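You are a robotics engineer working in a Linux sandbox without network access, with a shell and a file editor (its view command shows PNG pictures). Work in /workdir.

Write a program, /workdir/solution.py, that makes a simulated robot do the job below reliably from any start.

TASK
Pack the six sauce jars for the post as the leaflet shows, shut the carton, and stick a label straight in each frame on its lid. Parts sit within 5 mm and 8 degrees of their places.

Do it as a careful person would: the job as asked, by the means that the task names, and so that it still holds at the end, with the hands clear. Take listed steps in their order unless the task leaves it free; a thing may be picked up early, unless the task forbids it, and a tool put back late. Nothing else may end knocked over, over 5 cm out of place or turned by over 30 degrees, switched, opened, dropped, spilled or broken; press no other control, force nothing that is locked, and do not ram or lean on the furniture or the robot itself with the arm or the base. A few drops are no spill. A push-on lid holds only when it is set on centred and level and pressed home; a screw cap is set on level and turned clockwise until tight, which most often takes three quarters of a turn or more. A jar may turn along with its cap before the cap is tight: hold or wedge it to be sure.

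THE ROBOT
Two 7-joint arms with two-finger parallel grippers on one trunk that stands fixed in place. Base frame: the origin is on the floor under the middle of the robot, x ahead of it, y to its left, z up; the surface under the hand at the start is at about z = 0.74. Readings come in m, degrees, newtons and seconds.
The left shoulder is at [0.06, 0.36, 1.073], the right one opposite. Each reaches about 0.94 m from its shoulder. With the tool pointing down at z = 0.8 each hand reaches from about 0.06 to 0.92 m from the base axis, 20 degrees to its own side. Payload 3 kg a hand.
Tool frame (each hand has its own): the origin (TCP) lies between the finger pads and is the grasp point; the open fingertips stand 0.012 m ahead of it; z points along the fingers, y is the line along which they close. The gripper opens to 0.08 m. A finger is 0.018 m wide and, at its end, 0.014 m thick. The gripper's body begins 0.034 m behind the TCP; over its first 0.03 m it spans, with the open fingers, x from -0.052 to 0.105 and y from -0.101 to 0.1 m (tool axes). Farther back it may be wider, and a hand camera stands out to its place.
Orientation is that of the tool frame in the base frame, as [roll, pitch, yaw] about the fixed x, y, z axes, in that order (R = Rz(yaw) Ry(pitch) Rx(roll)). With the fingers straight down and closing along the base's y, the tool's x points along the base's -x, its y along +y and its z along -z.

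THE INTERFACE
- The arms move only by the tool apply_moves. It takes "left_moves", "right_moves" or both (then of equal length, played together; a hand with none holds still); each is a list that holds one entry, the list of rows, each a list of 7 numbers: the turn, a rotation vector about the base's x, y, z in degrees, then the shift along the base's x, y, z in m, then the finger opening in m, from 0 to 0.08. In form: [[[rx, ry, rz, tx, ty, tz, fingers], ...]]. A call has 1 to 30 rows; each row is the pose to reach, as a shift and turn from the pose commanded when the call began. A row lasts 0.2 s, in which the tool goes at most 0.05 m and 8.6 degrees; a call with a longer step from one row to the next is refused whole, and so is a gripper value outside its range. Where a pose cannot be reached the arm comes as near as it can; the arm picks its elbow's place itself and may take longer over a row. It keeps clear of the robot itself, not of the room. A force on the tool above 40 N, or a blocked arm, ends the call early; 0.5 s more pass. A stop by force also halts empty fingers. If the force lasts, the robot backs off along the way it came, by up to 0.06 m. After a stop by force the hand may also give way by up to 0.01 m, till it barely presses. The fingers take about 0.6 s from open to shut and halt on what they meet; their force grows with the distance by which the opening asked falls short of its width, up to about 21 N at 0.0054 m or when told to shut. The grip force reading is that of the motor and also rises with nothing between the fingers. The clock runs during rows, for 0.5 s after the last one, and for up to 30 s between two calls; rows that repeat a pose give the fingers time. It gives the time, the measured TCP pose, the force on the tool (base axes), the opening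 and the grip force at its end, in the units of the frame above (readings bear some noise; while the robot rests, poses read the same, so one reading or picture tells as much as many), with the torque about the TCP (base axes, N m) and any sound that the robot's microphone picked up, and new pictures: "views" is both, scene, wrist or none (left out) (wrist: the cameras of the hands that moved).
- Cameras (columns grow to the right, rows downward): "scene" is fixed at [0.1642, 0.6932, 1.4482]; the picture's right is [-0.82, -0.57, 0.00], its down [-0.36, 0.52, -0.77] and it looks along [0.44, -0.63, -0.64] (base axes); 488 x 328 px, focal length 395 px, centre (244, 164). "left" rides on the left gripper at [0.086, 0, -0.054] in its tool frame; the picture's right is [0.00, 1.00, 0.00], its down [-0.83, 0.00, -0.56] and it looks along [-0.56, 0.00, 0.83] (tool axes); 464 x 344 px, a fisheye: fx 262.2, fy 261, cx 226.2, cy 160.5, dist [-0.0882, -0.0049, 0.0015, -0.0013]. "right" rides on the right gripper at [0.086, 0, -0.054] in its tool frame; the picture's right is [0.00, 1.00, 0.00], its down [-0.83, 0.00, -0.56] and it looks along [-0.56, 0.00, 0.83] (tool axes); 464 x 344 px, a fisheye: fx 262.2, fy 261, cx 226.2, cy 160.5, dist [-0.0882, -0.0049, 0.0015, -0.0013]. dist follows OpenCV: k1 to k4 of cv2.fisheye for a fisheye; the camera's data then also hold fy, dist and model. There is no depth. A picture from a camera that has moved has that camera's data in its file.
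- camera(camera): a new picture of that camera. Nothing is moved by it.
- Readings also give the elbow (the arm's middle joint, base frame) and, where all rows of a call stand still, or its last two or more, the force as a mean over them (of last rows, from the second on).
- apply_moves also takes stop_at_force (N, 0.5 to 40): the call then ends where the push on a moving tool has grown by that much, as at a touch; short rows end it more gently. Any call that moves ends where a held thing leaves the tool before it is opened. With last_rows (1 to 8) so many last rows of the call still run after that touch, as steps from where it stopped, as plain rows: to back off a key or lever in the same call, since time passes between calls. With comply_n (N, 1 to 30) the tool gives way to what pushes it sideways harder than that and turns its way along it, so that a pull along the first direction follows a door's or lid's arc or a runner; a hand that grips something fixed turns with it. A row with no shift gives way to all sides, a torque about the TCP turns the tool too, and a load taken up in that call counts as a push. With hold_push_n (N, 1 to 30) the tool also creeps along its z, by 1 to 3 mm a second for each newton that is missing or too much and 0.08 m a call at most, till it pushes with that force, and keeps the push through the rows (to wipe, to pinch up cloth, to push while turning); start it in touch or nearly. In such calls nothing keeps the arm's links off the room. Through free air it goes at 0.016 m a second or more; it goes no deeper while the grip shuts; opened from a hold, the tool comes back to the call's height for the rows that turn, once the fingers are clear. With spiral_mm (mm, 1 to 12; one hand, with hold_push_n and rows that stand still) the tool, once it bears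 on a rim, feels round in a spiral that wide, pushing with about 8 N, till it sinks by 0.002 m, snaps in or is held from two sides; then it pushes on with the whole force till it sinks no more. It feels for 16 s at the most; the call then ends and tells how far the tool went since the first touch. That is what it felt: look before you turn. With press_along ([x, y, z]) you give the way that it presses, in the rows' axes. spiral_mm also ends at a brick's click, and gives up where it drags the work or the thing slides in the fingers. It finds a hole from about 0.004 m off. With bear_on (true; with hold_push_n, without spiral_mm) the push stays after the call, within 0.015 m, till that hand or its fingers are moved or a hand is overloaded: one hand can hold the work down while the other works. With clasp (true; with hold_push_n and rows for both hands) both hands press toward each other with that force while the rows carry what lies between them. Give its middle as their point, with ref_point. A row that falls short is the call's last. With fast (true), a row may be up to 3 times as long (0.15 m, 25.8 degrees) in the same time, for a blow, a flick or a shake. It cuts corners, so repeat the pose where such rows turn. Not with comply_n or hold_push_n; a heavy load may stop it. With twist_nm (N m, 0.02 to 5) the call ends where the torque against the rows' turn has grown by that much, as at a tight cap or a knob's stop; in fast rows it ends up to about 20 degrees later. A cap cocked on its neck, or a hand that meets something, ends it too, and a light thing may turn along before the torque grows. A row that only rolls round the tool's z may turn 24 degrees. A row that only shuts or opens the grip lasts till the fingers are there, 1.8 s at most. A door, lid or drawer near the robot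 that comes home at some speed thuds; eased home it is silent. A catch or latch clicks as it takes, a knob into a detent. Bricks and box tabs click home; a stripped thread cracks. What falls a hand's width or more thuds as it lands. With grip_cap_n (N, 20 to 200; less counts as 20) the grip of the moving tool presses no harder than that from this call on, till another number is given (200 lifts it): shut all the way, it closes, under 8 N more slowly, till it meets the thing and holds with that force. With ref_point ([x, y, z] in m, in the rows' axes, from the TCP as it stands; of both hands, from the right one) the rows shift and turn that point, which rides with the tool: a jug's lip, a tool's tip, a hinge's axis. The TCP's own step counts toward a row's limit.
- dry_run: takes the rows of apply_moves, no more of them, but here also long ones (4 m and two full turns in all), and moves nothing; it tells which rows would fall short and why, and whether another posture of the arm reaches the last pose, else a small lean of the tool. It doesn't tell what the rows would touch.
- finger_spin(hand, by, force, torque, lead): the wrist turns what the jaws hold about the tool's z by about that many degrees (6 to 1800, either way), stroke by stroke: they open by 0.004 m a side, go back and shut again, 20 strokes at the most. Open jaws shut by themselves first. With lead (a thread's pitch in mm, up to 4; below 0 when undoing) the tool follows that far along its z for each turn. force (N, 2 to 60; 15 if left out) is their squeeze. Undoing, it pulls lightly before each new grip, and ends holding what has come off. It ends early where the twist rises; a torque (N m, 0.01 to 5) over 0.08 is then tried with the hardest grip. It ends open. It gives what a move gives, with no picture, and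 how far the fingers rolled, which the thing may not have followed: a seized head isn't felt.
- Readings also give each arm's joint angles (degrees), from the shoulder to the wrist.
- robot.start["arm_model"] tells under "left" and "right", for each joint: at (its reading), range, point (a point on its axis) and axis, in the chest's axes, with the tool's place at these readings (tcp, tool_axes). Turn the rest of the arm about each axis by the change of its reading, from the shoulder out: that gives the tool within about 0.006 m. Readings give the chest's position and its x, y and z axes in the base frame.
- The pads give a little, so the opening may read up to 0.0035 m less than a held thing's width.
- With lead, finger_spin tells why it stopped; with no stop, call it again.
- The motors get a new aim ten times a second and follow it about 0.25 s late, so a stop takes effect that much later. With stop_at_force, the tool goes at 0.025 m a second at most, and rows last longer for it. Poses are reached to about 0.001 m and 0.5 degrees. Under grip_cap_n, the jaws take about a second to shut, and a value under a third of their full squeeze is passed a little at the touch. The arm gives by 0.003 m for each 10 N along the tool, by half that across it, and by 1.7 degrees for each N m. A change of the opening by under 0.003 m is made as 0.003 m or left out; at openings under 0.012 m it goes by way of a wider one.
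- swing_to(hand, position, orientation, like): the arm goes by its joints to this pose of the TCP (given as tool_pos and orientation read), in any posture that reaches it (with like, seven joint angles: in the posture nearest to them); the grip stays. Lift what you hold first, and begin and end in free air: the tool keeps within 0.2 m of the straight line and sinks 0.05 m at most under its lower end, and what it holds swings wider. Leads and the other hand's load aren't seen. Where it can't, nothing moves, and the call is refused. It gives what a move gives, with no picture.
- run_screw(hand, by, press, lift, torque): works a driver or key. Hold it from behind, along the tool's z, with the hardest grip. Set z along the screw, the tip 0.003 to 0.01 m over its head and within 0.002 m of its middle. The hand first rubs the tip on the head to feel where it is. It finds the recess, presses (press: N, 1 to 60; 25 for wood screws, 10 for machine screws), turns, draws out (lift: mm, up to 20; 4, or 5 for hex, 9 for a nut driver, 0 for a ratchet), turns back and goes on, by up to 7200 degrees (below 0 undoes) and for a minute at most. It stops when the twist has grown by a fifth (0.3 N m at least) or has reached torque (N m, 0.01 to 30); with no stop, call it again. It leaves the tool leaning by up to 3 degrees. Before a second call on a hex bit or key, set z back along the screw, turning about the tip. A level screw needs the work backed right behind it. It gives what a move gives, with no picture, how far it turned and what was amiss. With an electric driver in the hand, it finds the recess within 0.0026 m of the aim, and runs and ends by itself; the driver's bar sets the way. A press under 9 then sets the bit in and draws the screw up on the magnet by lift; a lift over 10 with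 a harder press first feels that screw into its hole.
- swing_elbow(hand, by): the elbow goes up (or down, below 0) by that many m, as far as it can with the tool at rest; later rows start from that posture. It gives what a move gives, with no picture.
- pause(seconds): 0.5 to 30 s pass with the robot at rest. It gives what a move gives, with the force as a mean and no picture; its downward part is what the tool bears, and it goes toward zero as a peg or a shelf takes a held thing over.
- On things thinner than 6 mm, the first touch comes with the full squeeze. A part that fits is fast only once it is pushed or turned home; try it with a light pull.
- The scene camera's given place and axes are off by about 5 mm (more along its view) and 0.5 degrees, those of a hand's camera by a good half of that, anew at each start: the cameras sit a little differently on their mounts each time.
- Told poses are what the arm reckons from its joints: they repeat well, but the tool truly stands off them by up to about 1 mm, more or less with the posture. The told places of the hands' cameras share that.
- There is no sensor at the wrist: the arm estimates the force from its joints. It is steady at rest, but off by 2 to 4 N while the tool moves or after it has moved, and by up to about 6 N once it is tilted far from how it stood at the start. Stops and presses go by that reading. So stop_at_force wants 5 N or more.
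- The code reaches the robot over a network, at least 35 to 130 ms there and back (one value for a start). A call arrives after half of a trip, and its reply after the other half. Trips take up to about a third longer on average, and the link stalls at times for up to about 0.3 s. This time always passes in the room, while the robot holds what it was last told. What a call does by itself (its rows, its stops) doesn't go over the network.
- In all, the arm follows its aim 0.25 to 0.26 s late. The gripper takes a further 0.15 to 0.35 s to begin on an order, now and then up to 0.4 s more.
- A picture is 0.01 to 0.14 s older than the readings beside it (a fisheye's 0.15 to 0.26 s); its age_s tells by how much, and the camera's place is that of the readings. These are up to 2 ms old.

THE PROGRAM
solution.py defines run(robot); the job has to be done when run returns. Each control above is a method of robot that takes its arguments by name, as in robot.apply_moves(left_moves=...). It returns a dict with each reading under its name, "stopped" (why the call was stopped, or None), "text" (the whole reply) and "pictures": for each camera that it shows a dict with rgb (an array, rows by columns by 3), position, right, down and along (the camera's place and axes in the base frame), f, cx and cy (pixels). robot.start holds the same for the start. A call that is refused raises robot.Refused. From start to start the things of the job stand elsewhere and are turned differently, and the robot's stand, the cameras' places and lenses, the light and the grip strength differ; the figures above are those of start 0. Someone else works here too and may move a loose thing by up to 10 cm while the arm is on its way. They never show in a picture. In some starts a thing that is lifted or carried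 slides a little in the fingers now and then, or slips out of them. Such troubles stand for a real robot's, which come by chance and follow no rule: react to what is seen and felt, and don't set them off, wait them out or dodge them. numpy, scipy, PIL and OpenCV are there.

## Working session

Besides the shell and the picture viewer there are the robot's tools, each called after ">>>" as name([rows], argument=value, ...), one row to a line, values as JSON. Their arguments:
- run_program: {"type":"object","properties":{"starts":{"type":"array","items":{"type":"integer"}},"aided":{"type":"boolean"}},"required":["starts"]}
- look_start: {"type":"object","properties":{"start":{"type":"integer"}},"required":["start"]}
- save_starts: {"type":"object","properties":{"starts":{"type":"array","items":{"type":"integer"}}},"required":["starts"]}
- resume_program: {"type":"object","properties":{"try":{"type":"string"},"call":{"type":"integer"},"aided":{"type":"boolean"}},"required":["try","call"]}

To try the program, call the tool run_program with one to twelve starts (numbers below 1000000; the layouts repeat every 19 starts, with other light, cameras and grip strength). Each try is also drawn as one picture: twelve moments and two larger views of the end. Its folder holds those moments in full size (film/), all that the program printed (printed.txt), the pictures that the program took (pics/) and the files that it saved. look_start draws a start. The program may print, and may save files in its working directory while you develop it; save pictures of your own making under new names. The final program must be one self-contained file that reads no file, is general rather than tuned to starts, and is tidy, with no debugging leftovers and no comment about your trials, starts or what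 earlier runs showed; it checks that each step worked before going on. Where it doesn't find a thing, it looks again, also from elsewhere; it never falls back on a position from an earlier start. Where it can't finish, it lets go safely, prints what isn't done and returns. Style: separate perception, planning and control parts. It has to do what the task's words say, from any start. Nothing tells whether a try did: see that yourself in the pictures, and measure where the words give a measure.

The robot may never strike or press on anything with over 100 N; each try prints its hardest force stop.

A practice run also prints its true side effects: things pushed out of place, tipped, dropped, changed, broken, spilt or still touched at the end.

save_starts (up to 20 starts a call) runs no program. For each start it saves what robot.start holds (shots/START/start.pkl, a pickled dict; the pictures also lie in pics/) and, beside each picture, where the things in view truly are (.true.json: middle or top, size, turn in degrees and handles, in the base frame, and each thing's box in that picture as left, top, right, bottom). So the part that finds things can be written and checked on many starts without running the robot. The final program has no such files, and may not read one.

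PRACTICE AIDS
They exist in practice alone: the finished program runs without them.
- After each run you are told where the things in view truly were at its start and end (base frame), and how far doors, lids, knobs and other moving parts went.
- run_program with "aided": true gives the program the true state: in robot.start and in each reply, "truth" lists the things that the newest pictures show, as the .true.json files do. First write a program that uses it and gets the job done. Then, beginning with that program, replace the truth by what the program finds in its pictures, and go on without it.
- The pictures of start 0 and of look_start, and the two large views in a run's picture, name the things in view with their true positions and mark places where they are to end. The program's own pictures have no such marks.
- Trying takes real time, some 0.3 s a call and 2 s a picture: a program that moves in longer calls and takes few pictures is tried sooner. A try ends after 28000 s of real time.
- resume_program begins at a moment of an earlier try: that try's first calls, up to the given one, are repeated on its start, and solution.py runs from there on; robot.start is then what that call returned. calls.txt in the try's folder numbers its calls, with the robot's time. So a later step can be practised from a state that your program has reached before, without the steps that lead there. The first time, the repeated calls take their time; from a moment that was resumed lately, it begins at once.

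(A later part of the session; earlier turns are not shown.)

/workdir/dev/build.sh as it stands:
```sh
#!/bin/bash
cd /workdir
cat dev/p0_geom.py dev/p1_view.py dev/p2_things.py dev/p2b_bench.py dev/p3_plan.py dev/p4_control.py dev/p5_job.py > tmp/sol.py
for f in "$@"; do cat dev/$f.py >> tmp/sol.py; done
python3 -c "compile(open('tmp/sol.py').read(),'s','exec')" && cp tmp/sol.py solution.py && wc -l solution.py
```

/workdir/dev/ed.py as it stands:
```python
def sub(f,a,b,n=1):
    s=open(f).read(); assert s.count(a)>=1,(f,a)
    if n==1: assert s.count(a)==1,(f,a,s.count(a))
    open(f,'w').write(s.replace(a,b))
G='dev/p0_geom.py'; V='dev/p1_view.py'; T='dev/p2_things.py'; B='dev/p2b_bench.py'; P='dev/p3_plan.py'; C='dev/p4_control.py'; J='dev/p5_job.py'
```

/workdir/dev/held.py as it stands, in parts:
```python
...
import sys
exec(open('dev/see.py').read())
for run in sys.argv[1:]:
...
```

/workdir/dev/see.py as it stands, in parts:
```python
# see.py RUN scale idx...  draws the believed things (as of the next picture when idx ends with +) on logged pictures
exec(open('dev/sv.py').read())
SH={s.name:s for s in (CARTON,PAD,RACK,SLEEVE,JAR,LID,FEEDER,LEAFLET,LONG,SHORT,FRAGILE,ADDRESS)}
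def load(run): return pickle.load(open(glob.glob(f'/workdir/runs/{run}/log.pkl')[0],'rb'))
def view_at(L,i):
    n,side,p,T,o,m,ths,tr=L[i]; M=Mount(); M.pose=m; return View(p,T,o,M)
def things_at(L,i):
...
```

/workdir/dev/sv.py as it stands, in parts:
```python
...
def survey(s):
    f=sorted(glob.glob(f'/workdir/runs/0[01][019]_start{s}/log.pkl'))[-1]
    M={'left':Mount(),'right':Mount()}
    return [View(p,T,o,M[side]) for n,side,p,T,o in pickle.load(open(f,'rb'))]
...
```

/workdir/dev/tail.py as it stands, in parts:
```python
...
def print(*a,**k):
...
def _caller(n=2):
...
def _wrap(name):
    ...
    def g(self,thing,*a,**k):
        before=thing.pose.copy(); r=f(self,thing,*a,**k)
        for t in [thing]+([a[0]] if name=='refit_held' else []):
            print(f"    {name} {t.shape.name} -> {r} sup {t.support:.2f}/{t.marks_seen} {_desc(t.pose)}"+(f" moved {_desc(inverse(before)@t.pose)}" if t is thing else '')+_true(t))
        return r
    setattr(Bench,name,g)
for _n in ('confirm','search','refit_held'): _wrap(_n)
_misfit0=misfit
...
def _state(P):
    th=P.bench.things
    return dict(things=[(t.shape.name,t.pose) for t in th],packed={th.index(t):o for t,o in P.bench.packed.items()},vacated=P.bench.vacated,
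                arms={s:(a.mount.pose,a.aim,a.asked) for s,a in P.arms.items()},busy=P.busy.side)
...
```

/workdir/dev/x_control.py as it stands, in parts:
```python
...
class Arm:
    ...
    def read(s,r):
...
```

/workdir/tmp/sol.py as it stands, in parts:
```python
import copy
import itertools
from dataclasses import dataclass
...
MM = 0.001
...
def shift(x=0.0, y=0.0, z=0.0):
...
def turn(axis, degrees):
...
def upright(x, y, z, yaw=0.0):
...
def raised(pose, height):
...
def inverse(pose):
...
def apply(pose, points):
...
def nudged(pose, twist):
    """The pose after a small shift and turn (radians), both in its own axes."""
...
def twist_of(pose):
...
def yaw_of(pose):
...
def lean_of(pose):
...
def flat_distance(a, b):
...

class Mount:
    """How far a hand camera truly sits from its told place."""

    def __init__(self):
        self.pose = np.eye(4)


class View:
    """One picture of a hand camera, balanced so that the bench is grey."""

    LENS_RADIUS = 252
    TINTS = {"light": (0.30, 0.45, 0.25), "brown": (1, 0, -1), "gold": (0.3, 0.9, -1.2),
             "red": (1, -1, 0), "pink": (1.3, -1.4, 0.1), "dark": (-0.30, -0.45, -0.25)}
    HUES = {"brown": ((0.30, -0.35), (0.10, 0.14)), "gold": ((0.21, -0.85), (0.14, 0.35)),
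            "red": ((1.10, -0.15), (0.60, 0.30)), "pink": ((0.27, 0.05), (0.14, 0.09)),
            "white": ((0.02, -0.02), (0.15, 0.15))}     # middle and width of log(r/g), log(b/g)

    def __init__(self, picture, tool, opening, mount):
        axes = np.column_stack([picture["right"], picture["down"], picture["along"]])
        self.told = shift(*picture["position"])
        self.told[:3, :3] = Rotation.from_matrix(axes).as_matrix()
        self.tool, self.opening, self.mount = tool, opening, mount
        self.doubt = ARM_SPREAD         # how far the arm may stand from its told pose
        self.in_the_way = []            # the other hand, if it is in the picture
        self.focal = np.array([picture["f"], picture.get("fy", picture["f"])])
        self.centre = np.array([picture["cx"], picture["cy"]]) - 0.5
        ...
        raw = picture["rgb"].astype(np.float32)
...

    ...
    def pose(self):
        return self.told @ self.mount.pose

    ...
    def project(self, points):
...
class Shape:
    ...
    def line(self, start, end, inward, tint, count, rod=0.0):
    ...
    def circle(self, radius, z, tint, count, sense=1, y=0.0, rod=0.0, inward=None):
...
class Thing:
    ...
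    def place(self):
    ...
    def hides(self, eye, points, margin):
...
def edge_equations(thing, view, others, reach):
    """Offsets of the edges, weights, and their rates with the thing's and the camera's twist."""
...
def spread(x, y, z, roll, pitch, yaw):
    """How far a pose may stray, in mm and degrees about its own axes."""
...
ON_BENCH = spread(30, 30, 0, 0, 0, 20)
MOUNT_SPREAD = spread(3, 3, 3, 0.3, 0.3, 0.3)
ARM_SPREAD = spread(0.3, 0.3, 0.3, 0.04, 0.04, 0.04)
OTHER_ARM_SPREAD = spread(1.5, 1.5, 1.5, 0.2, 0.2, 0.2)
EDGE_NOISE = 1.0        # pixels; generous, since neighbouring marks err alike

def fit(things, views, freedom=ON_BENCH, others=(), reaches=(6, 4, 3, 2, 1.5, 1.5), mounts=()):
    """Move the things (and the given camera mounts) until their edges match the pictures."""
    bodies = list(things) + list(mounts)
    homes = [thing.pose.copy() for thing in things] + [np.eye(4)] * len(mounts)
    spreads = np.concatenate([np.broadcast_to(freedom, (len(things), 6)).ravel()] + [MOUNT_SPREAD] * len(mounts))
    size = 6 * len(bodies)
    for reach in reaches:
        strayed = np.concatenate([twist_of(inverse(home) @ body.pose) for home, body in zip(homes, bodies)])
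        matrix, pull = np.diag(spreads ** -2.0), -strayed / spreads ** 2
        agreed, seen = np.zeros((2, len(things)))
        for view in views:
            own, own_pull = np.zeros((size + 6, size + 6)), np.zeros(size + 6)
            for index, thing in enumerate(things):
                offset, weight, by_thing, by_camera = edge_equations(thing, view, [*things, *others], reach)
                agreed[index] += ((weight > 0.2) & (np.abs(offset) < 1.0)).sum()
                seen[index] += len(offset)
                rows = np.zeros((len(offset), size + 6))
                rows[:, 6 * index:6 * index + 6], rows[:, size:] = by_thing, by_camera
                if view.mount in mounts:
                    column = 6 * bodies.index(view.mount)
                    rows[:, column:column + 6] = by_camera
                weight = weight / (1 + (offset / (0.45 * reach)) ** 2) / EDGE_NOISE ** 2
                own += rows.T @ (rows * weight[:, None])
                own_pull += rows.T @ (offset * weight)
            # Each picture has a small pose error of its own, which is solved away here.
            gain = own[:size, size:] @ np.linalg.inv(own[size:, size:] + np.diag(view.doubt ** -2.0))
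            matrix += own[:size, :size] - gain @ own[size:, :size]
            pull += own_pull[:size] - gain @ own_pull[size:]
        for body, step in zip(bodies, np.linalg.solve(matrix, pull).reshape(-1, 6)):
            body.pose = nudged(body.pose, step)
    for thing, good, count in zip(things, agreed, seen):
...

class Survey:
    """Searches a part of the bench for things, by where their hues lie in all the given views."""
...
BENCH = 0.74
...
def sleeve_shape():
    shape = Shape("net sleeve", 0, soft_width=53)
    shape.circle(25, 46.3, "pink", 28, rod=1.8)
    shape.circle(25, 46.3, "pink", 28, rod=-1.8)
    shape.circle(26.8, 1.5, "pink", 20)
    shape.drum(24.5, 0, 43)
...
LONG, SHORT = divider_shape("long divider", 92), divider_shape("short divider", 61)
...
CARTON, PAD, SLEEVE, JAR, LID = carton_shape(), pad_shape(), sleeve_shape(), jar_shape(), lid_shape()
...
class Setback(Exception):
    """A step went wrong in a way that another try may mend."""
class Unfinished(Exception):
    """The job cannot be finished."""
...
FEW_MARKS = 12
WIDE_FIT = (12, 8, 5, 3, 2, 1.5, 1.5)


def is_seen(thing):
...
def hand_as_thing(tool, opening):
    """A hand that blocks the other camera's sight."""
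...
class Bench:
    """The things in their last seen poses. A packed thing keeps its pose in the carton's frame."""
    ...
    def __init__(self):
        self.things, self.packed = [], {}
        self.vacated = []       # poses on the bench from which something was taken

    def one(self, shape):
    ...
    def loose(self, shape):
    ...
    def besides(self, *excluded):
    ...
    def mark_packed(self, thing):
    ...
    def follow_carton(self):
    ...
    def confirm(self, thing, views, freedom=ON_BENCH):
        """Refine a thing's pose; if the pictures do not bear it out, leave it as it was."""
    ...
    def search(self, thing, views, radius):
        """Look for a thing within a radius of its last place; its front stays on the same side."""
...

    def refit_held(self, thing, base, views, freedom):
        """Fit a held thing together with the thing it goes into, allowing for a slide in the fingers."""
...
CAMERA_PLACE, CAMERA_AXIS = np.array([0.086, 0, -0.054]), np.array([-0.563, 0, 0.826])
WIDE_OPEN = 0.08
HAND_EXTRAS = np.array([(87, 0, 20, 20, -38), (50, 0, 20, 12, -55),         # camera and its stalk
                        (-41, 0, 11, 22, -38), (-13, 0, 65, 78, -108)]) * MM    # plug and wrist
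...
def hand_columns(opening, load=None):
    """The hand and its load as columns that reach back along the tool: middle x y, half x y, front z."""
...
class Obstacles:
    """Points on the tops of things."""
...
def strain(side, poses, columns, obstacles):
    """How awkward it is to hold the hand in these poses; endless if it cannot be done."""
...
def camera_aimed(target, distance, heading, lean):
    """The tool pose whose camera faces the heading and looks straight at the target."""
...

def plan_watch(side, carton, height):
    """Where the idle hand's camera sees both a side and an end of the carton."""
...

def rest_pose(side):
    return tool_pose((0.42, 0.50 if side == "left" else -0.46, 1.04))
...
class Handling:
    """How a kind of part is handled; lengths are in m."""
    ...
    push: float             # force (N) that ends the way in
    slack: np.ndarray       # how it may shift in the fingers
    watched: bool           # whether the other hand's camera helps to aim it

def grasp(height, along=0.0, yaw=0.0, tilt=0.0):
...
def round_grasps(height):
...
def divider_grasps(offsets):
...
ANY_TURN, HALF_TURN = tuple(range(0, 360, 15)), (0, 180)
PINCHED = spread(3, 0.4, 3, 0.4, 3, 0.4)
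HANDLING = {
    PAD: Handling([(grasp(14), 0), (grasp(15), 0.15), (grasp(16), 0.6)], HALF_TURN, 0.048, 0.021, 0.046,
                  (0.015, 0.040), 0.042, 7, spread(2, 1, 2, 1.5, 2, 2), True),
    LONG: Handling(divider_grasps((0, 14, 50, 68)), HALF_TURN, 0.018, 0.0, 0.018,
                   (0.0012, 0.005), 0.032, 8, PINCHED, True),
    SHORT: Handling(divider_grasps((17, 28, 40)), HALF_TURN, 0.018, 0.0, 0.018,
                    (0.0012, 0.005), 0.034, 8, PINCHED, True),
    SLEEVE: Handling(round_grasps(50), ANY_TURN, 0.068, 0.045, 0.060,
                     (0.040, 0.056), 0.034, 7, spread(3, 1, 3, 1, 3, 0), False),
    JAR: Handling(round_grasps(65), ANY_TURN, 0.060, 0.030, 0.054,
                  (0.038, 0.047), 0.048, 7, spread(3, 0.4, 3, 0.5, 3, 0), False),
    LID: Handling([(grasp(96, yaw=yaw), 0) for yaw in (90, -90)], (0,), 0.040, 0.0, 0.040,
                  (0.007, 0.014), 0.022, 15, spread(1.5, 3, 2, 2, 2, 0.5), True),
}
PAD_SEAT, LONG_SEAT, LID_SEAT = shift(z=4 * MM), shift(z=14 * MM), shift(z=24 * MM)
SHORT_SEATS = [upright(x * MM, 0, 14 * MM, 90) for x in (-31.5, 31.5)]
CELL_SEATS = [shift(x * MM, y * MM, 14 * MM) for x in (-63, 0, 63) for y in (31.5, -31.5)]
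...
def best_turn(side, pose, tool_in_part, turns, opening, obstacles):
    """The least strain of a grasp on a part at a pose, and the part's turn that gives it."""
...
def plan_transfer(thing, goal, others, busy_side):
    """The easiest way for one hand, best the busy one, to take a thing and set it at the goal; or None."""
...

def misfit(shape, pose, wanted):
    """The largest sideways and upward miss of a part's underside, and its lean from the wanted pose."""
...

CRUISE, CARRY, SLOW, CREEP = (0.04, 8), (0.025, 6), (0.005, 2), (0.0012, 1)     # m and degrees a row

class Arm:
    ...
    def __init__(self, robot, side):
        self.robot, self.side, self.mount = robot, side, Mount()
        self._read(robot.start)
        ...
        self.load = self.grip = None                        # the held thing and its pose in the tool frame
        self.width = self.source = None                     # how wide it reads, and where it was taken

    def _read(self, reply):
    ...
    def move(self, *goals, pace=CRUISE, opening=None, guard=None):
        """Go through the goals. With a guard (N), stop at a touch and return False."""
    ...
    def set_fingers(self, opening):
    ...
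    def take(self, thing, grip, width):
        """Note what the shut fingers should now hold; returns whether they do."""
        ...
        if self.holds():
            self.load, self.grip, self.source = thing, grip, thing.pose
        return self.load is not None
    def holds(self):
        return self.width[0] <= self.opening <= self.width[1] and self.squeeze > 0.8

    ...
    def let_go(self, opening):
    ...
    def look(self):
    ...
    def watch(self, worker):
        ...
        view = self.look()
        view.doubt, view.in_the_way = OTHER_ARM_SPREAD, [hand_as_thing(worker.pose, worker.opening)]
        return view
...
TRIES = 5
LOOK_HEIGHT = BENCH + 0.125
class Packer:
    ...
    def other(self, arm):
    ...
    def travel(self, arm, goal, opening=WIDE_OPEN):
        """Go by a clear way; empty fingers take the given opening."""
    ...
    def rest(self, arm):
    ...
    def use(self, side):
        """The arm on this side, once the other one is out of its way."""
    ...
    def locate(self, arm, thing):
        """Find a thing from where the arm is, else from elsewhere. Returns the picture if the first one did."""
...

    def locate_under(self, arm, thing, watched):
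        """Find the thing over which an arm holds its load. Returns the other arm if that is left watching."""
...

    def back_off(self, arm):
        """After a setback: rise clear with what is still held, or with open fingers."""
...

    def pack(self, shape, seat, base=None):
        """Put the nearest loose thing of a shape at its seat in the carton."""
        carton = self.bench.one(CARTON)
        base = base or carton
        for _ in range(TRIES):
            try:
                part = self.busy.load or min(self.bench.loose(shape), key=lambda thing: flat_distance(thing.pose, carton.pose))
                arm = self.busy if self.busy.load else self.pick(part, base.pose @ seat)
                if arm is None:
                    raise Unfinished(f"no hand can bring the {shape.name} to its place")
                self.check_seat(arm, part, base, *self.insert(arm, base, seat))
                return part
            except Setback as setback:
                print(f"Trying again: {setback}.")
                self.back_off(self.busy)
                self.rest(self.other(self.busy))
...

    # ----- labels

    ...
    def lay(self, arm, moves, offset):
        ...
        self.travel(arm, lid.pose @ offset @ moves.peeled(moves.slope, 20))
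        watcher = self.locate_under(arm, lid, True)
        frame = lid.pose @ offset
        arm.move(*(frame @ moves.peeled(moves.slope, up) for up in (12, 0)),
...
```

View /workdir/tmp/a.png

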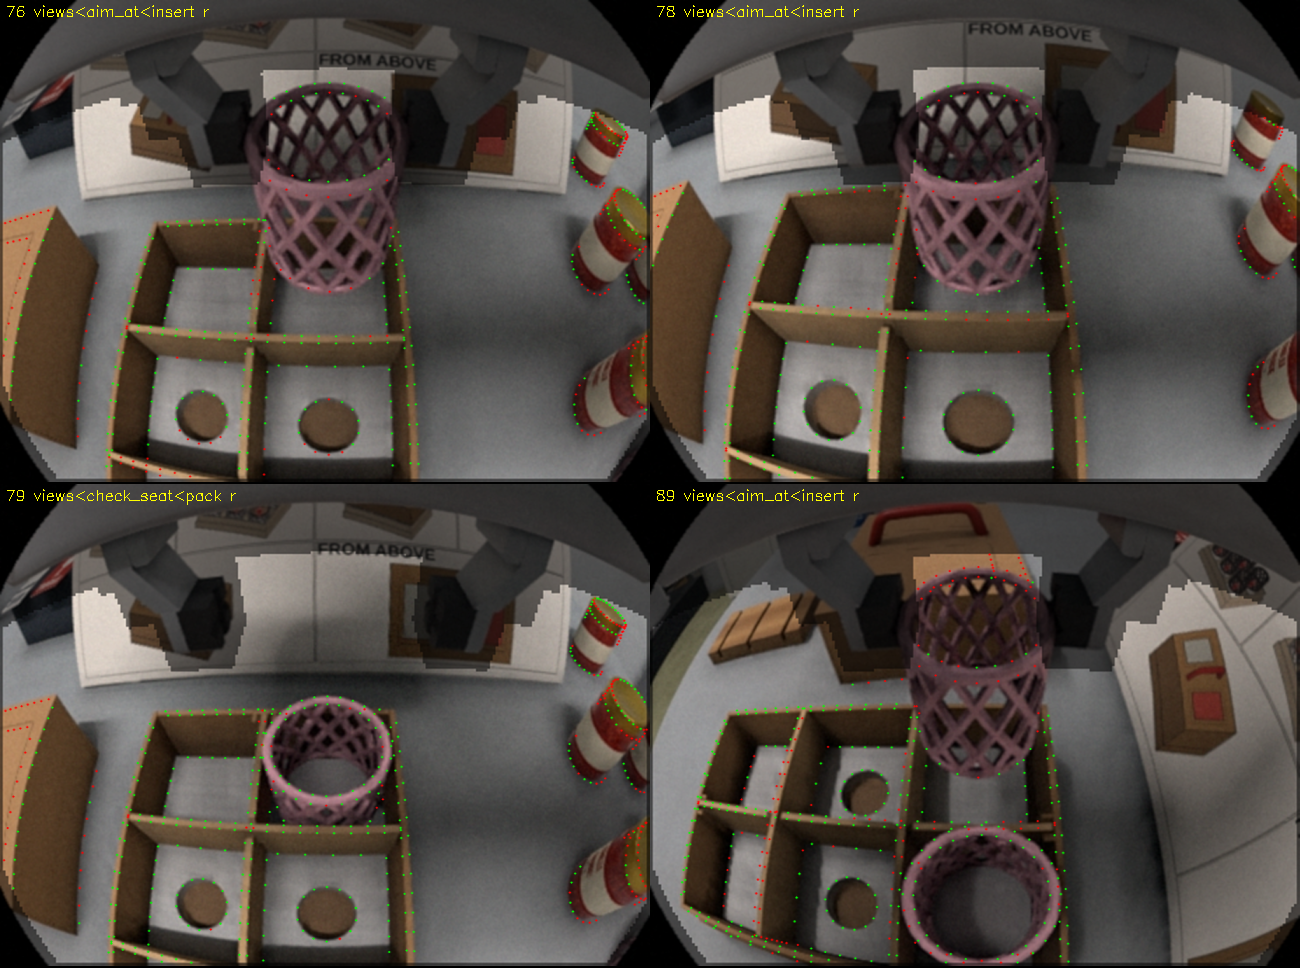

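```bash
cd /workdir; python3 - <<'EOF'
exec(open('dev/ed.py').read())
def between(f,a,b,new):
    s=open(f).read(); i=s.index(a); j=s.index(b,i) if b else len(s); open(f,'w').write(s[:i]+new+s[j:])
open('dev/ed.py','a').write('''
def between(f,a,b,new):
    s=open(f).read(); assert s.count(a)==1,(f,a,s.count(a)); i=s.index(a); j=s.index(b,i) if b else len(s); open(f,'w').write(s[:i]+new+s[j:])
''')
between(V,"class Mount:","class View:",'''class Correction:
    """How far a hand camera truly sits from its told place, and how far it may."""

    def __init__(self, freedom):
        self.pose, self.freedom = np.eye(4), freedom


''')
sub(V,"""        self.tool, self.opening, self.mount = tool, opening, mount
        self.doubt = ARM_SPREAD         # how far the arm may stand from its told pose
        self.in_the_way = []            # the other hand, if it is in the picture
""","""        self.tool, self.opening = tool, opening
        self.mount, self.stance = mount, Correction(ARM_SPREAD)     # for all its pictures, and for this one
        self.in_the_way = []                                        # the other hand, if it is in the picture
""")
sub(V,"return self.told @ self.mount.pose","return self.told @ self.mount.pose @ self.stance.pose")
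sub(V,'''"pink": (1.3, -1.4, 0.1), "dark": (-0.30, -0.45, -0.25)}''','''"pink": (1.3, -1.4, 0.1), "mauve": (0.9, -1.95, 1.05),
             "dark": (-0.30, -0.45, -0.25)}''')
between(V,"def fit(things, views","class Survey:",'''def fit(things, views, freedom=ON_BENCH, others=(), reaches=(6, 4, 3, 2, 1.5, 1.5), mounts=()):
    """Move the things (and the given camera mounts) until their edges match the pictures."""
    corrections = [*mounts, *(view.stance for view in views)]
    bodies = [*things, *corrections]
    homes = [thing.pose for thing in things] + [np.eye(4)] * len(corrections)
    spreads = np.array(np.broadcast_to(freedom, (len(things), 6)))
    spreads[[thing.shape.period == 0 for thing in things], 5] = 1e-6
    spreads = np.concatenate([spreads.ravel(), *(correction.freedom for correction in corrections)])
    for reach in reaches:
        strayed = np.concatenate([twist_of(inverse(home) @ body.pose) for home, body in zip(homes, bodies)])
        matrix, pull = np.diag(spreads ** -2.0), -strayed / spreads ** 2
        agreed, seen = np.zeros((2, len(things)))
        for view, (index, thing) in itertools.product(views, enumerate(things)):
            offset, weight, by_thing, by_camera = edge_equations(thing, view, [*things, *others], reach)
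            agreed[index] += ((weight > 0.2) & (np.abs(offset) < 1.0)).sum()
            seen[index] += len(offset)
            rows = np.zeros((len(offset), len(bodies), 6))
            rows[:, index] = by_thing
            rows[:, [body in (view.mount, view.stance) for body in bodies]] = by_camera[:, None]
            rows = rows.reshape(len(offset), len(spreads))
            weight = weight / (1 + (offset / (0.45 * reach)) ** 2) / EDGE_NOISE ** 2
            matrix += rows.T @ (rows * weight[:, None])
            pull += rows.T @ (offset * weight)
        for body, step in zip(bodies, np.linalg.solve(matrix, pull).reshape(-1, 6)):
            body.pose = nudged(body.pose, step)
    for thing, good, count in zip(things, agreed, seen):
        thing.support, thing.marks_seen = good / max(count, 1), int(count)


''')
sub(C,"robot, side, Mount()","robot, side, Correction(MOUNT_SPREAD)")
sub(C,"view.doubt, view.in_the_way =","view.stance.freedom, view.in_the_way =")
sub(T,'''    shape.circle(25, 46.3, "pink", 28, rod=1.8)
    shape.circle(25, 46.3, "pink", 28, rod=-1.8)
    shape.circle(26.8, 1.5, "pink", 20)''','''    shape.circle(25, 46.3, "pink|mauve", 28, rod=1.8)
    shape.circle(25, 46.3, "pink|mauve", 28, rod=-1.8)
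    shape.circle(26.8, 1.5, "pink|mauve", 20)''')
between(B,"    def refit_held(",None,'''    def fit_pair(self, thing, base, views, guesses, freedom):
        """Fit a thing together with what it goes into. Of the guesses at its pose, the first is favoured."""
        before, best = (thing.pose, base.pose), None
        for guess in guesses:
            thing.pose, base.pose = guess, before[1]
            fit([thing, base], views, [freedom, spread(3, 3, 0, 0, 0, 2)], self.things, WIDE_FIT[2:])
            score = thing.marks_seen * (thing.support - 0.3) + (0 if best else 5)
            if best is None or score > best[0]:
                best = score, [(body.pose, body.support, body.marks_seen) for body in (thing, base)]
            if thing.support > 0.8 and guess is guesses[0]:
                break
        for body, old, result in zip((thing, base), before, best[1]):
            body.pose, body.support, body.marks_seen = result
            if not is_seen(body):
                body.pose = old
        self.follow_carton()
        return is_seen(thing) and is_seen(base)

    def fit_held(self, thing, base, views, pinched):
        """A held thing can only slide and swing between the finger pads, from the pose in which it was pinched."""
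        x, _, z, _, pitch, _ = twist_of(inverse(pinched) @ thing.pose)
        last, pivot = pinched @ shift(x, 0, z) @ turn(Y, np.degrees(pitch)), shift(z=thing.shape.tops[:, 2].max())
        guesses = [last @ shift(along * MM, 0, -down * MM) @ pivot @ turn(Y, swing) @ inverse(pivot)
                   for down, along, swing in itertools.product((0, 6), (0, -5, 5), (0, -5, 5, -11, 11))]
        return self.fit_pair(thing, base, views, guesses, PINCHED)

    def fit_seated(self, thing, base, views):
        """A thing that was let go at its seat may stand higher there, or be caught by one end."""
        half = thing.shape.tops[:, 0].max()
        guesses = [thing.pose @ shift(z=(left + right) / 2 * MM) @ turn(Y, np.degrees((left - right) * MM / 2 / half))
                   for left, right in ((0, 0), (7, 7), (14, 14), (0, 9), (9, 0), (0, 20), (20, 0), (0, 32), (32, 0))]
        return self.fit_pair(thing, base, views, guesses, spread(2, 2, 1.5, 1.5, 1.5, 1.5))

    def review(self, views, place):
        """Refine the loose things round a place; returns those that are gone from the pictures."""
        missing = []
        for thing in self.besides(*self.packed):
            if thing.shape in (CARTON, LID, PAD, SLEEVE, JAR) and 0 < np.linalg.norm(thing.place - place) < 0.2:
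                if not self.confirm(thing, views) and thing.marks_seen > 40 and thing.support < 0.3:
                    missing.append(thing)
        return missing
''')
sub(B,"WIDE_FIT = (12, 8, 5, 3, 2, 1.5, 1.5)\n","WIDE_FIT = (12, 8, 5, 3, 2, 1.5, 1.5)\nPINCHED = spread(3, 0.4, 3, 0.3, 3, 0.4)\n")
# planning
between(P,"def plan_watch(","def rest_pose(",'''def plan_watch(side, hand, load, base, things):
    """Where the idle hand's camera sees most of a held thing and of a corner of its base; or None."""
    obstacles, options = Obstacles(things), []
    marks = [apply(thing.pose, thing.shape.points) for thing in (load, base)]
    target = (marks[0].mean(axis=0) + marks[1].mean(axis=0)) / 2
    for heading, lean, distance in itertools.product((30, 40, 50, 60, 70), (21, 29, 37), (0.33, 0.38, 0.43)):
        heading *= 1 if side == "right" else -1
        pose = camera_aimed(target, distance, heading, lean)
        if flat_distance(pose, hand.pose) < HANDS_APART:
            continue
        eye, cost = apply(pose, CAMERA_PLACE), strain(side, [pose], hand_columns(WIDE_OPEN), obstacles)
        blockers = [hand] + [thing for thing in things if thing not in (load, base) and thing.place[2] < BENCH + MM]
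        for points, weight in zip(marks, (2, 1)):
            cost += weight * np.any([thing.hides(eye, points, 0) for thing in blockers], axis=0).mean()
        options.append((cost + 2 * distance + 0.4 * np.cos(np.radians(2 * (heading - yaw_of(base.pose)))) ** 2, pose))
    cost, pose = min(options, key=lambda option: option[0], default=(np.inf, None))
    return pose if np.isfinite(cost) else None


''')
sub(P,"WIDE_OPEN = 0.08\n","WIDE_OPEN, HANDS_APART = 0.08, 0.225\n")
sub(P,"""    slack: np.ndarray       # how it may shift in the fingers
""","""    play: float             # how well it has to be aimed
""")
between(P,"PINCHED = spread","PAD_SEAT, LONG_SEAT",'''HANDLING = {
    PAD: Handling([(grasp(14), 0), (grasp(15), 0.15), (grasp(16), 0.6)], HALF_TURN, 0.048, 0.024, 0.046,
                  (0.015, 0.040), 0.042, 7, 0.0012, True),
    LONG: Handling(divider_grasps((0, 14, 28, 50, 68)), HALF_TURN, 0.018, 0.0, 0.018,
                   (0.0012, 0.005), 0.032, 8, 0.0015, True),
    SHORT: Handling(divider_grasps((17, 28, 40)), HALF_TURN, 0.018, 0.0, 0.018,
                    (0.0012, 0.005), 0.034, 8, 0.0015, True),
    SLEEVE: Handling(round_grasps(50), ANY_TURN, 0.068, 0.048, 0.060,
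                     (0.038, 0.056), 0.034, 7, 0.0025, False),
    JAR: Handling(round_grasps(65), ANY_TURN, 0.060, 0.030, 0.054,
                  (0.038, 0.047), 0.048, 7, 0.0015, False),
    LID: Handling([(grasp(96, yaw=yaw), 0) for yaw in (90, -90)], (0,), 0.040, 0.0, 0.040,
                  (0.007, 0.014), 0.022, 15, 0.0010, True),
}
''')
sub(P,"SHORT_SEATS = [upright(x * MM, 0, 14 * MM, 90) for x in (-31.5, 31.5)]","SHORT_SEATS = [upright(side * 31.5 * MM, 0, 14 * MM, side * 90) for side in (-1, 1)]")
sub(P,"def misfit(shape, pose, wanted):",'''def way_in(shape):
    """A part's poses, from its seat, on the way in.

    A divider has little play between the walls. It dips one end in, brings that against
    the wall, which nudges the carton into line, and only then lowers the other end.
    """
    if shape not in (LONG, SHORT):
        return [shift(z=-1.5 * MM)]
    dip = turn(Y, np.degrees(4.5 * MM / shape.tops[:, 0].max()))
    return [shift(x * MM, 0, z * MM) @ slant for x, z, slant in (
        (-2.5, 39, dip), (-2.5, 31.5, dip), (3, 31.5, dip), (3, 26, np.eye(4)), (2, 22, np.eye(4)), (2, -1.5, np.eye(4)))]


def misfit(shape, pose, wanted):''')
# control
sub(C,"(0.005, 2), (0.0012, 1)","(0.005, 2), (0.002, 1)")
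sub(C,"""        self.width = self.source = None                     # how wide it reads, and where it was taken
""","""        self.width = self.source = self.pinch = None        # how wide it reads, where and how it was taken
""")
sub(C,"self.load, self.grip, self.source = thing, grip, thing.pose","self.load, self.grip, self.pinch, self.source = thing, grip, grip, thing.pose")
sub(C,"self.squeeze > 0.8","self.squeeze > 0.5")
# job
between(J,"    def locate_under(","    def back_off(",'''    def post_watcher(self, arm, base):
        """Bring the other hand's camera to where it sees the arm's load over the base."""
        watcher = self.other(arm)
        pose = plan_watch(watcher.side, hand_as_thing(arm.pose, arm.opening), arm.load, base, self.bench.things)
        if pose is not None:
            with contextlib.suppress(Setback):      # a view from short of that pose will do
                self.travel(watcher, pose)
        return watcher

    def locate_under(self, arm, thing, watcher):
        """Find the thing over which an arm holds its load; returns the pictures that show it."""
        views = self.views(arm, watcher)
        if self.bench.confirm(thing, views) or self.bench.search(thing, views, 0.15):
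            return views
        self.rest(arm)
        self.locate(self.other(arm), thing)
        raise Setback(f"the {thing.shape.name} was hidden or has been moved")

    # ----- taking and placing

    def approach(self, thing, goal):
        """Bring a hand over a thing, for a grasp that also suits its goal; returns the arm, the grasp and a picture."""
        way, view = HANDLING[thing.shape], None
        for _ in range(TRIES):
            plan = plan_transfer(thing, goal, self.bench.besides(thing), self.busy.side)
            if plan is None:
                raise Unfinished(f"no hand can bring the {thing.shape.name} to its place")
            arm = self.use(plan.side)
            tool = thing.pose @ turn(Z, plan.turn) @ plan.grasp
            above = raised(tool, max(LOOK_HEIGHT - tool[2, 3], 0.06))
            if view is not None and flat_distance(arm.pose, above) < 0.02 and (arm.pose[:3, 0] @ above[:3, 0]) > 0.8:
                thing.pose = thing.pose @ turn(Z, plan.turn)
                arm.move(above, raised(tool, 0.028), pace=CARRY)
                return arm, plan.grasp, view
            self.travel(arm, above, way.approach)
            view = self.locate(arm, thing)
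            for moved in self.bench.review([view], thing.place) if view else []:
                with contextlib.suppress(Unfinished):
                    self.locate(arm, moved)
        raise Setback(f"the {thing.shape.name} does not stay in one place")

    def pick(self, thing, goal):
        """Take a thing and lift it a little; returns the arm."""
        way = HANDLING[thing.shape]
        arm, tool_in_part, view = self.approach(thing, goal)
        before, views = thing.pose, [arm.look()]
        if not self.bench.confirm(thing, views) or flat_distance(before, thing.pose) > 4 * MM:
            raise Setback(f"the {thing.shape.name} is no longer under the hand")
        self.bench.confirm(thing, views + [view])
        tool = thing.pose @ tool_in_part
        if not arm.move(raised(tool, 0.026), tool, pace=SLOW, guard=7):
            raise Setback(f"the fingers met something at the {thing.shape.name}")
        arm.set_fingers(way.squeeze)
        if not arm.take(thing, inverse(tool_in_part), way.width):
            raise Setback(f"the fingers did not get hold of the {thing.shape.name}")
        arm.move(raised(arm.aim, 0.02), pace=SLOW)
        return arm

    def carry(self, arm, base, seat):
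        """Bring the held part high over its seat; returns the part's turn there, and the watching arm if any."""
        part, way = arm.load, HANDLING[arm.load.shape]
        cost, angle = best_turn(arm.side, base.pose @ seat, inverse(arm.grip), way.turns, way.release,
                                Obstacles(self.bench.besides(part)))
        if not np.isfinite(cost):
            raise Setback(f"the hand cannot bring the {part.shape.name} to its place")
        self.rest(self.other(arm))
        over = base.pose @ seat @ turn(Z, angle)
        clear = max(apply(thing.pose, thing.shape.tops)[:, 2].max() for thing in [base, *self.bench.packed]) + 0.016
        self.travel(arm, raised(over, clear - over[2, 3]) @ inverse(arm.grip))
        return turn(Z, angle), self.post_watcher(arm, self.bench.one(CARTON)) if way.watched else None

    def aim(self, arm, base, seat):
        """Bring the held part right over the mouth of its seat, by pictures that show both."""
        part, way = arm.load, HANDLING[arm.load.shape]
        turned, watcher = self.carry(arm, base, seat)
        for attempt in range(8):
            views = self.locate_under(arm, self.bench.one(CARTON), watcher)
            if not self.bench.fit_held(part, base, views, arm.pose @ arm.pinch):
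                raise Setback(f"the {part.shape.name} cannot be seen over its place")
            arm.grip = inverse(arm.pose) @ part.pose
            over = raised(base.pose @ seat @ turned, way.mouth + 0.006)
            aside, high, lean = misfit(part.shape, part.pose, over)
            if aside < way.play * (1 + attempt / 4) and high < 4 * MM and lean < 2:
                return turned, watcher
            if aside > 15 * MM:
                turned, watcher = self.carry(arm, base, seat)
            elif not arm.move(*(raised(over, up) @ inverse(arm.grip) for up in (max(high, 0) / 2, 0)), pace=SLOW, guard=7):
                break
        raise Setback(f"the {part.shape.name} cannot be lined up with its place")

    def insert(self, arm, base, seat):
        """Lower the held part till it is home, let go, and see that it sits there."""
        part, way = arm.load, HANDLING[arm.load.shape]
        turned, watcher = self.aim(arm, base, seat)
        path = [base.pose @ seat @ step @ turned @ inverse(arm.grip) for step in way_in(part.shape)]
        arm.move(*path, pace=CREEP, guard=way.push)
        if arm.pose[2, 3] - path[-1][2, 3] > 5 * MM:
            arm.move(raised(arm.pose, way.mouth + 0.012 - (arm.pose[2, 3] - path[-1][2, 3])), pace=SLOW)
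            raise Setback(f"the {part.shape.name} does not go in")
        arm.let_go(way.release)
        arm.move(raised(arm.aim, 0.06), pace=(0.008, 2))
        part.pose = base.pose @ seat @ turned
        seen = self.bench.fit_seated(part, base, self.views(arm, watcher))
        aside, high, lean = misfit(part.shape, part.pose, base.pose @ seat @ turned)
        if not seen or aside > 4.5 * MM or high > 4 * MM:
            raise Setback(f"the {part.shape.name} does not sit in its place")
        part.pose = upright(*part.place[:2], (base.pose @ seat)[2, 3], yaw_of(part.pose))
        self.bench.mark_packed(part)

''')
between(J,"    def pack(self","    # ----- labels",'''    def pack(self, shape, seat, base=None):
        """Put the nearest loose thing of a shape at its seat in the carton."""
        carton = self.bench.one(CARTON)
        base = base or carton
        part = min(self.bench.loose(shape), key=lambda thing: flat_distance(thing.pose, carton.pose))
        for _ in range(TRIES):
            try:
                self.insert(self.busy if self.busy.load else self.pick(part, base.pose @ seat), base, seat)
                return part
            except Setback as setback:
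                print(f"Trying again: {setback}.")
                self.back_off(self.busy)
        raise Unfinished(f"the {shape.name} could not be put in its place")

''')
sub(J,"""        watcher = self.locate_under(arm, lid, True)
""","""        watcher = self.post_watcher(arm, lid)
        self.locate_under(arm, lid, watcher)
""")
sub(B,"""        self.vacated = []       # poses on the bench from which something was taken
""","")
sub(G,"import copy\n","import contextlib\nimport copy\n")
sub('dev/tail.py',"""[a[0]] if name=='refit_held'""","""[a[0]] if name=='fit_pair'""")
sub('dev/tail.py',"('confirm','search','refit_held')","('confirm','search','fit_pair')")
sub('dev/tail.py',"        for t in [thing]+(","        if _caller().startswith('review') and r and flat_distance(before,thing.pose)<0.005: return r\n        for t in [thing]+(")
sub('dev/tail.py',"vacated=P.bench.vacated,","")
sub('dev/see.py',"M=Mount()","M=Correction(MOUNT_SPREAD)")
sub('dev/sv.py',"{'left':Mount(),'right':Mount()}","{'left':Correction(MOUNT_SPREAD),'right':Correction(MOUNT_SPREAD)}")
EOF
cat dev/env.py; dev/build.sh tail
```

```text
import os
for _n in ('p0_geom','p1_view','p2_things','p2b_bench','p3_plan','p4_control','p5_job','tools'):
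    _f=f'/workdir/dev/{_n}.py'
    if os.path.exists(_f): exec(compile(open(_f).read(),_f,'exec'))
1703 solution.py
```

```bash
cd /workdir; cat > dev/t10.py <<'EOF'
# offline: in-hand fits on logged pictures
import sys,time
runs=sys.argv[1:]; sys.argv=['x']
exec(open('dev/see.py').read())
def true_of(tr,thing):
    name={'carton':'jar carton','lid':'carton lid'}.get(thing.shape.name,thing.shape.name)
    mid=apply(thing.pose,[0,0,{'lid':0.051}.get(thing.shape.name,thing.shape.tops[:,2].max()/2)])
    t=min([t for t in tr if t['name']==name],key=lambda t:np.linalg.norm(np.array(t['centre'])-mid))
    return (np.array(t['centre'])-mid)@thing.pose[:3,:3]*1000,t['tilt']
for run in runs:
    L=load(run); key=None; n=0
    for i,(nm,side,p,T,o,m,ths,tr) in enumerate(L):
        held=[k for k,th in enumerate(ths) if len(th)>2 and th[2]]
        if not held: key=None
        if nm.startswith('watch') or not held: continue
        b=Bench(); b.things=things_at(L,i); part=b.things[held[0]]
        if key!=held[0]: key=held[0]; pinch=inverse(T)@part.pose; grip=pinch; n=0
        n+=1
        if n>4: continue
        views=[view_at(L,i)]
        if i+1<len(L) and L[i+1][0].startswith('watch'):
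            w=view_at(L,i+1); w.stance.freedom=OTHER_ARM_SPREAD; w.in_the_way=[hand_as_thing(T,o)]; views.append(w)
        part.pose=T@grip; t0=time.process_time(); carton=b.one(CARTON)
        ok=b.fit_held(part,carton,views,T@pinch); grip=inverse(T)@part.pose
        e,tilt=true_of(tr,part); tw=twist_of(inverse(T@pinch)@part.pose)
        print(run,i,part.shape.name,ok,f'{part.support:.2f}/{part.marks_seen} c{carton.support:.2f}','slide',np.round(tw[:3]*1000,1),np.round(np.degrees(tw[3:]),1),'err',np.round(e,1),'tilt %.1f vs %d'%(lean_of(part.pose),tilt),'%.1fs'%(time.process_time()-t0))
EOF
python3 dev/t10.py 015_start0 015_start1 015_start5 015_start13 014_start5 2>&1 | cut -c5-
```

```text
start0 14 foam pad True 0.95/84 c0.80 slide [ 0.5 -0.2 -0.1] [-0.1  0.2  0. ] err [ 1.2 -0.6  0.4] tilt 0.5 vs 0 0.0s
start0 16 foam pad True 0.94/84 c0.80 slide [ 0.4 -0.2  0.3] [-0.1  0.2  0. ] err [ 0.8 -0.7 -0.3] tilt 0.5 vs 0 0.0s
start0 18 foam pad True 0.95/84 c0.80 slide [ 0.1 -0.1 -0.2] [-0.   0.2  0. ] err [ 0.7 -0.4 -0.5] tilt 0.3 vs 0 0.0s
start0 20 foam pad True 0.99/82 c0.82 slide [ 0.3 -0.2  0.2] [-0.1 -0.1  0.1] err [ 1.5 -0.3 -0.3] tilt 0.3 vs 0 0.0s
start1 14 foam pad True 0.87/75 c0.83 slide [-1.3 -0.2  0.7] [-0.1 -0.3  0.4] err [ 0.   0.6 -0.5] tilt 0.6 vs 0 0.0s
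start1 16 foam pad True 0.86/77 c0.83 slide [-0.9 -0.4  0.6] [-0.1 -0.3  0.4] err [ 0.  -0.1  0. ] tilt 0.6 vs 0 0.0s
start1 18 foam pad True 0.88/76 c0.85 slide [-0.8 -0.3  0.7] [-0.1 -0.4  0.4] err [-0.5 -0.1 -0.4] tilt 0.1 vs 0 0.0s
start1 20 foam pad True 0.86/73 c0.84 slide [-0.8 -0.3  0.5] [-0.  -0.3  0.4] err [0.  0.  0.1] tilt 0.2 vs 0 0.0s
start1 26 long divider True 0.71/28 c0.85 slide [ 1.   0.  -1.2] [ 0.  -1.4 -0. ] err [-1.5 -0.1  0.9] tilt 1.6 vs 1 1.2s
start1 28 long divider True 0.71/28 c0.85 slide [ 0.8 -0.1 -0.9] [ 0.  -0.9  0.1] err [-0.8 -0.1  1. ] tilt 1.1 vs 1 1.2s
start1 30 long divider False 0.54/28 c0.87 slide [ 0.8 -0.1 -0.9] [ 0.  -0.9  0.1] err [-1.2  0.3  1.4] tilt 0.9 vs 1 1.2s
start1 32 long divider True 0.76/29 c0.83 slide [-1.1  0.  -0.3] [ 0.  -0.5 -0. ] err [ 0.4 -0.2  0.1] tilt 1.2 vs 1 1.3s
start1 41 short divider True 0.70/40 c0.89 slide [ 0.4  0.1 -0.3] [-0.  -0.3 -0. ] err [-0.7  0.7 -0.9] tilt 0.3 vs 1 1.2s
start1 43 short divider True 0.72/40 c0.91 slide [ 0.3  0.  -0. ] [-0.  -0.2 -0. ] err [-0.5  0.5 -0.9] tilt 0.3 vs 1 1.2s
start1 45 short divider True 0.80/40 c0.88 slide [ 0.5 -0.  -0.1] [ 0. -0. -0.] err [ 0.1  0.1 -1.1] tilt 1.0 vs 2 1.2s
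start1 47 short divider True 0.82/40 c0.86 slide [ 0.7  0.  -0.6] [ 0. -0.  0.] err [-0.2 -0.4 -0.2] tilt 0.7 vs 2 0.0s
start1 59 short divider True 0.78/37 c0.92 slide [ 1.  -0.2 -0.2] [0.1 0.1 0.2] err [-1.9 -0.3  1. ] tilt 0.1 vs 0 1.1s
start1 61 short divider True 0.80/35 c0.90 slide [ 0.7 -0.1  0.3] [ 0.  -0.5  0.2] err [-0.9 -0.2  0.7] tilt 0.5 vs 0 1.1s
start1 63 short divider True 0.78/37 c0.90 slide [1.9 0.  0.2] [0.  0.5 0.1] err [-2.7  0.4  0.7] tilt 0.5 vs 0 1.2s
start1 65 short divider True 0.82/38 c0.89 slide [ 1.7 -0.1  0.6] [ 0.1 -0.   0.2] err [-2.5  0.1  0.1] tilt 1.1 vs 1 0.0s
start1 75 net sleeve True 0.74/47 c0.99 slide [-1.6  0.3  0.4] [-0.1 -0.1 -0. ] err [ 0.9 -0.7 -1. ] tilt 0.1 vs 0 0.5s
start1 76 net sleeve True 0.72/47 c1.00 slide [-1.5  0.3  0.6] [-0.1  0.1 -0. ] err [ 0.6 -0.2 -1.2] tilt 0.1 vs 0 0.5s
start1 77 net sleeve True 0.68/47 c1.00 slide [-1.7  0.3  0.5] [-0.1  0.1  0. ] err [ 0.2 -0.3 -0.7] tilt 0.2 vs 0 0.6s
start1 78 net sleeve True 0.72/47 c0.97 slide [-1.6  0.4  0.2] [ 0.   0.2 -0. ] err [ 0.6 -0.2 -0.7] tilt 0.2 vs 0 0.5s
start1 88 net sleeve True 0.74/47 c0.95 slide [-0.4  0.2  0.5] [ 0.  -0.4 -0. ] err [-0.7 -0.1 -1.2] tilt 0.6 vs 0 0.6s
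start1 89 net sleeve True 0.60/47 c0.95 slide [-0.8 -0.   0.6] [ 0.  -0.2  0. ] err [-0.1  0.2 -1.6] tilt 0.4 vs 0 0.6s
start1 90 net sleeve True 0.68/47 c0.96 slide [-0.4 -0.   0.4] [ 0.1 -0.3  0. ] err [-0.2  0.1 -1.1] tilt 0.5 vs 0 0.6s
start1 91 net sleeve True 0.81/47 c0.94 slide [-0.2 -0.   0.3] [ 0.  -0.7 -0. ] err [-0.1 -0.4 -1.3] tilt 0.9 vs 0 0.0s
start5 17 foam pad True 0.95/82 c0.77 slide [-0.3 -0.2 -0. ] [-0.1  0.1 -0.1] err [ 1.  -0.6  0.6] tilt 0.1 vs 0 0.0s
start5 19 foam pad True 0.95/82 c0.80 slide [-0.1 -0.1 -0.1] [-0.1  0.1 -0.1] err [1.5 0.6 0.3] tilt 0.1 vs 0 0.0s
start5 21 foam pad True 0.95/80 c0.85 slide [-0.1  0.1 -0.3] [-0.   0.  -0.1] err [1.7 0.4 0.4] tilt 0.1 vs 0 0.0s
start5 27 long divider True 0.83/42 c0.86 slide [-0.2  0.   0.1] [-0.  -0.6 -0.2] err [-0.  -0.2 -0.1] tilt 0.8 vs 0 0.0s
start5 29 long divider True 0.71/42 c0.85 slide [-0.5 -0.2 -0.1] [ 0.  -1.4 -0.2] err [0.6 0.4 0.7] tilt 1.3 vs 0 1.0s
start5 31 long divider True 0.83/41 c0.84 slide [-1.6 -0.1 -0.3] [ 0.  -1.2 -0.3] err [ 1.5 -0.2  0.6] tilt 3.2 vs 5 0.0s
start5 33 long divider True 0.80/44 c0.86 slide [-0.3 -0.1 -0. ] [ 0.  -1.6 -0.2] err [0.3 0.5 0.5] tilt 5.1 vs 3 1.0s
start13 14 foam pad True 0.95/85 c0.75 slide [ 0.1 -0.3  0.2] [-0.2  0.   0.1] err [ 0.1 -0.1  0.5] tilt 0.3 vs 0 0.0s
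start13 16 foam pad True 0.95/82 c0.74 slide [-0.3 -0.2  0.2] [-0.2  0.   0.1] err [0.8 0.6 0.7] tilt 0.2 vs 0 0.0s
start13 18 foam pad True 0.97/80 c0.81 slide [-0.  -0.   0.4] [-0.1 -0.2  0.1] err [ 0.8 -0.  -0.1] tilt 0.3 vs 0 0.0s
start13 24 long divider True 0.84/32 c0.86 slide [ 1.2 -0.4  0. ] [ 0.1 -0.7 -0. ] err [-1.1  0.8  0.5] tilt 0.8 vs 0 0.0s
start13 26 long divider True 0.91/34 c0.85 slide [ 3.4 -0.3 -6.3] [ 0.  -4.9 -0. ] err [-1.7  0.7  6.9] tilt 4.9 vs 0 1.0s
start13 28 long divider True 0.90/31 c0.85 slide [ 2.2 -0.2 -5. ] [ 0.1 -4.4  0. ] err [-0.2  0.5  5.2] tilt 2.3 vs 7 0.0s
start13 30 long divider True 0.97/30 c0.84 slide [ 1.9 -0.3 -2.7] [ 0.1 -2.2  0. ] err [-1.3  0.5  3.4] tilt 3.8 vs 6 0.0s
start13 38 short divider True 0.71/58 c0.88 slide [ 0.1  0.3 -3.6] [-0.1 -3.9  0.1] err [2.5 0.  0.6] tilt 3.9 vs 4 1.1s
start13 40 short divider True 0.69/58 c0.87 slide [ 0.8  0.1 -3.2] [-0.  -4.9 -0.1] err [ 2.2 -0.   0.3] tilt 4.9 vs 4 1.1s
start13 42 short divider True 0.72/58 c0.87 slide [-0.1 -0.1 -2.5] [ 0.  -4.6  0. ] err [ 2.   0.3 -0.8] tilt 0.5 vs 0 1.1s
start13 44 short divider True 0.74/58 c0.87 slide [-0.2  0.1 -2.4] [-0.  -4.2  0. ] err [ 2.1  0.4 -0.6] tilt 0.4 vs 0 1.1s
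start5 14 foam pad False 0.46/103 c0.81 slide [0. 0. 0.] [0. 0. 0.] err [ 0.7 -0.5 -5.2] tilt 0.3 vs 0 1.0s
start5 16 foam pad False 0.50/104 c0.78 slide [0. 0. 0.] [-0.  0.  0.] err [ 0.1  0.2 -4.9] tilt 0.3 vs 0 0.9s
start5 18 foam pad False 0.49/104 c0.77 slide [0. 0. 0.] [-0. -0. -0.] err [-0.1 -0.2 -5. ] tilt 0.1 vs 0 1.0s
start5 20 foam pad False 0.48/102 c0.78 slide [-0. -0.  0.] [-0. -0.  0.] err [ 0.1 -0.1 -4.9] tilt 0.1 vs 0 1.0s
```

```bash
cd /workdir; cat > tmp/q.py <<'EOF'
import sys
sys.argv=['x']
exec(open('dev/see.py').read())
ims=[]
for run,i in (('015_start5',13+3+0),('015_start5',26),('015_start5',27),('015_start1',26),('015_start13',24),('015_start1',41),('015_start1',59),('015_start13',38)):
    L=load(run); v=view_at(L,i); ths=things_at(L,i)
    c=[t for t in ths if t.shape in (LONG,SHORT)]; t=min(c,key=lambda t:np.linalg.norm(t.place-v.tool[:3,3]))
    if np.linalg.norm(t.place-v.tool[:3,3])>0.12: continue
    xs=np.arange(-100,100,0.2); ys=np.arange(-8,8,0.2)
    P=np.stack(np.meshgrid(xs,ys),axis=-1); P=np.dstack([P,np.full(P.shape[:2],34)])*MM
    px=v.project(apply(t.pose,P)).astype(np.float32)
    im=cv2.remap(L[i][2]['rgb'],px,None,cv2.INTER_LINEAR); im=np.clip(im.astype(float)*1.5,0,255).astype(np.uint8)[...,::-1].copy()
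    for x in (-92,-61,-33.6,-29.4,29.4,33.6,61,92): cv2.line(im,(int((x+100)*5),0),(int((x+100)*5),14),(0,255,255),1)
    cv2.putText(im,f'{run} {i} {t.shape.name} camx {apply(inverse(t.pose),v.eye)[0]*1000:.0f}',(380,76),0,0.45,(0,255,255),1); ims.append(im)
cv2.imwrite('tmp/a.png',np.vstack(ims))
EOF
python3 tmp/q.py && echo ok
```

```text
ok
```

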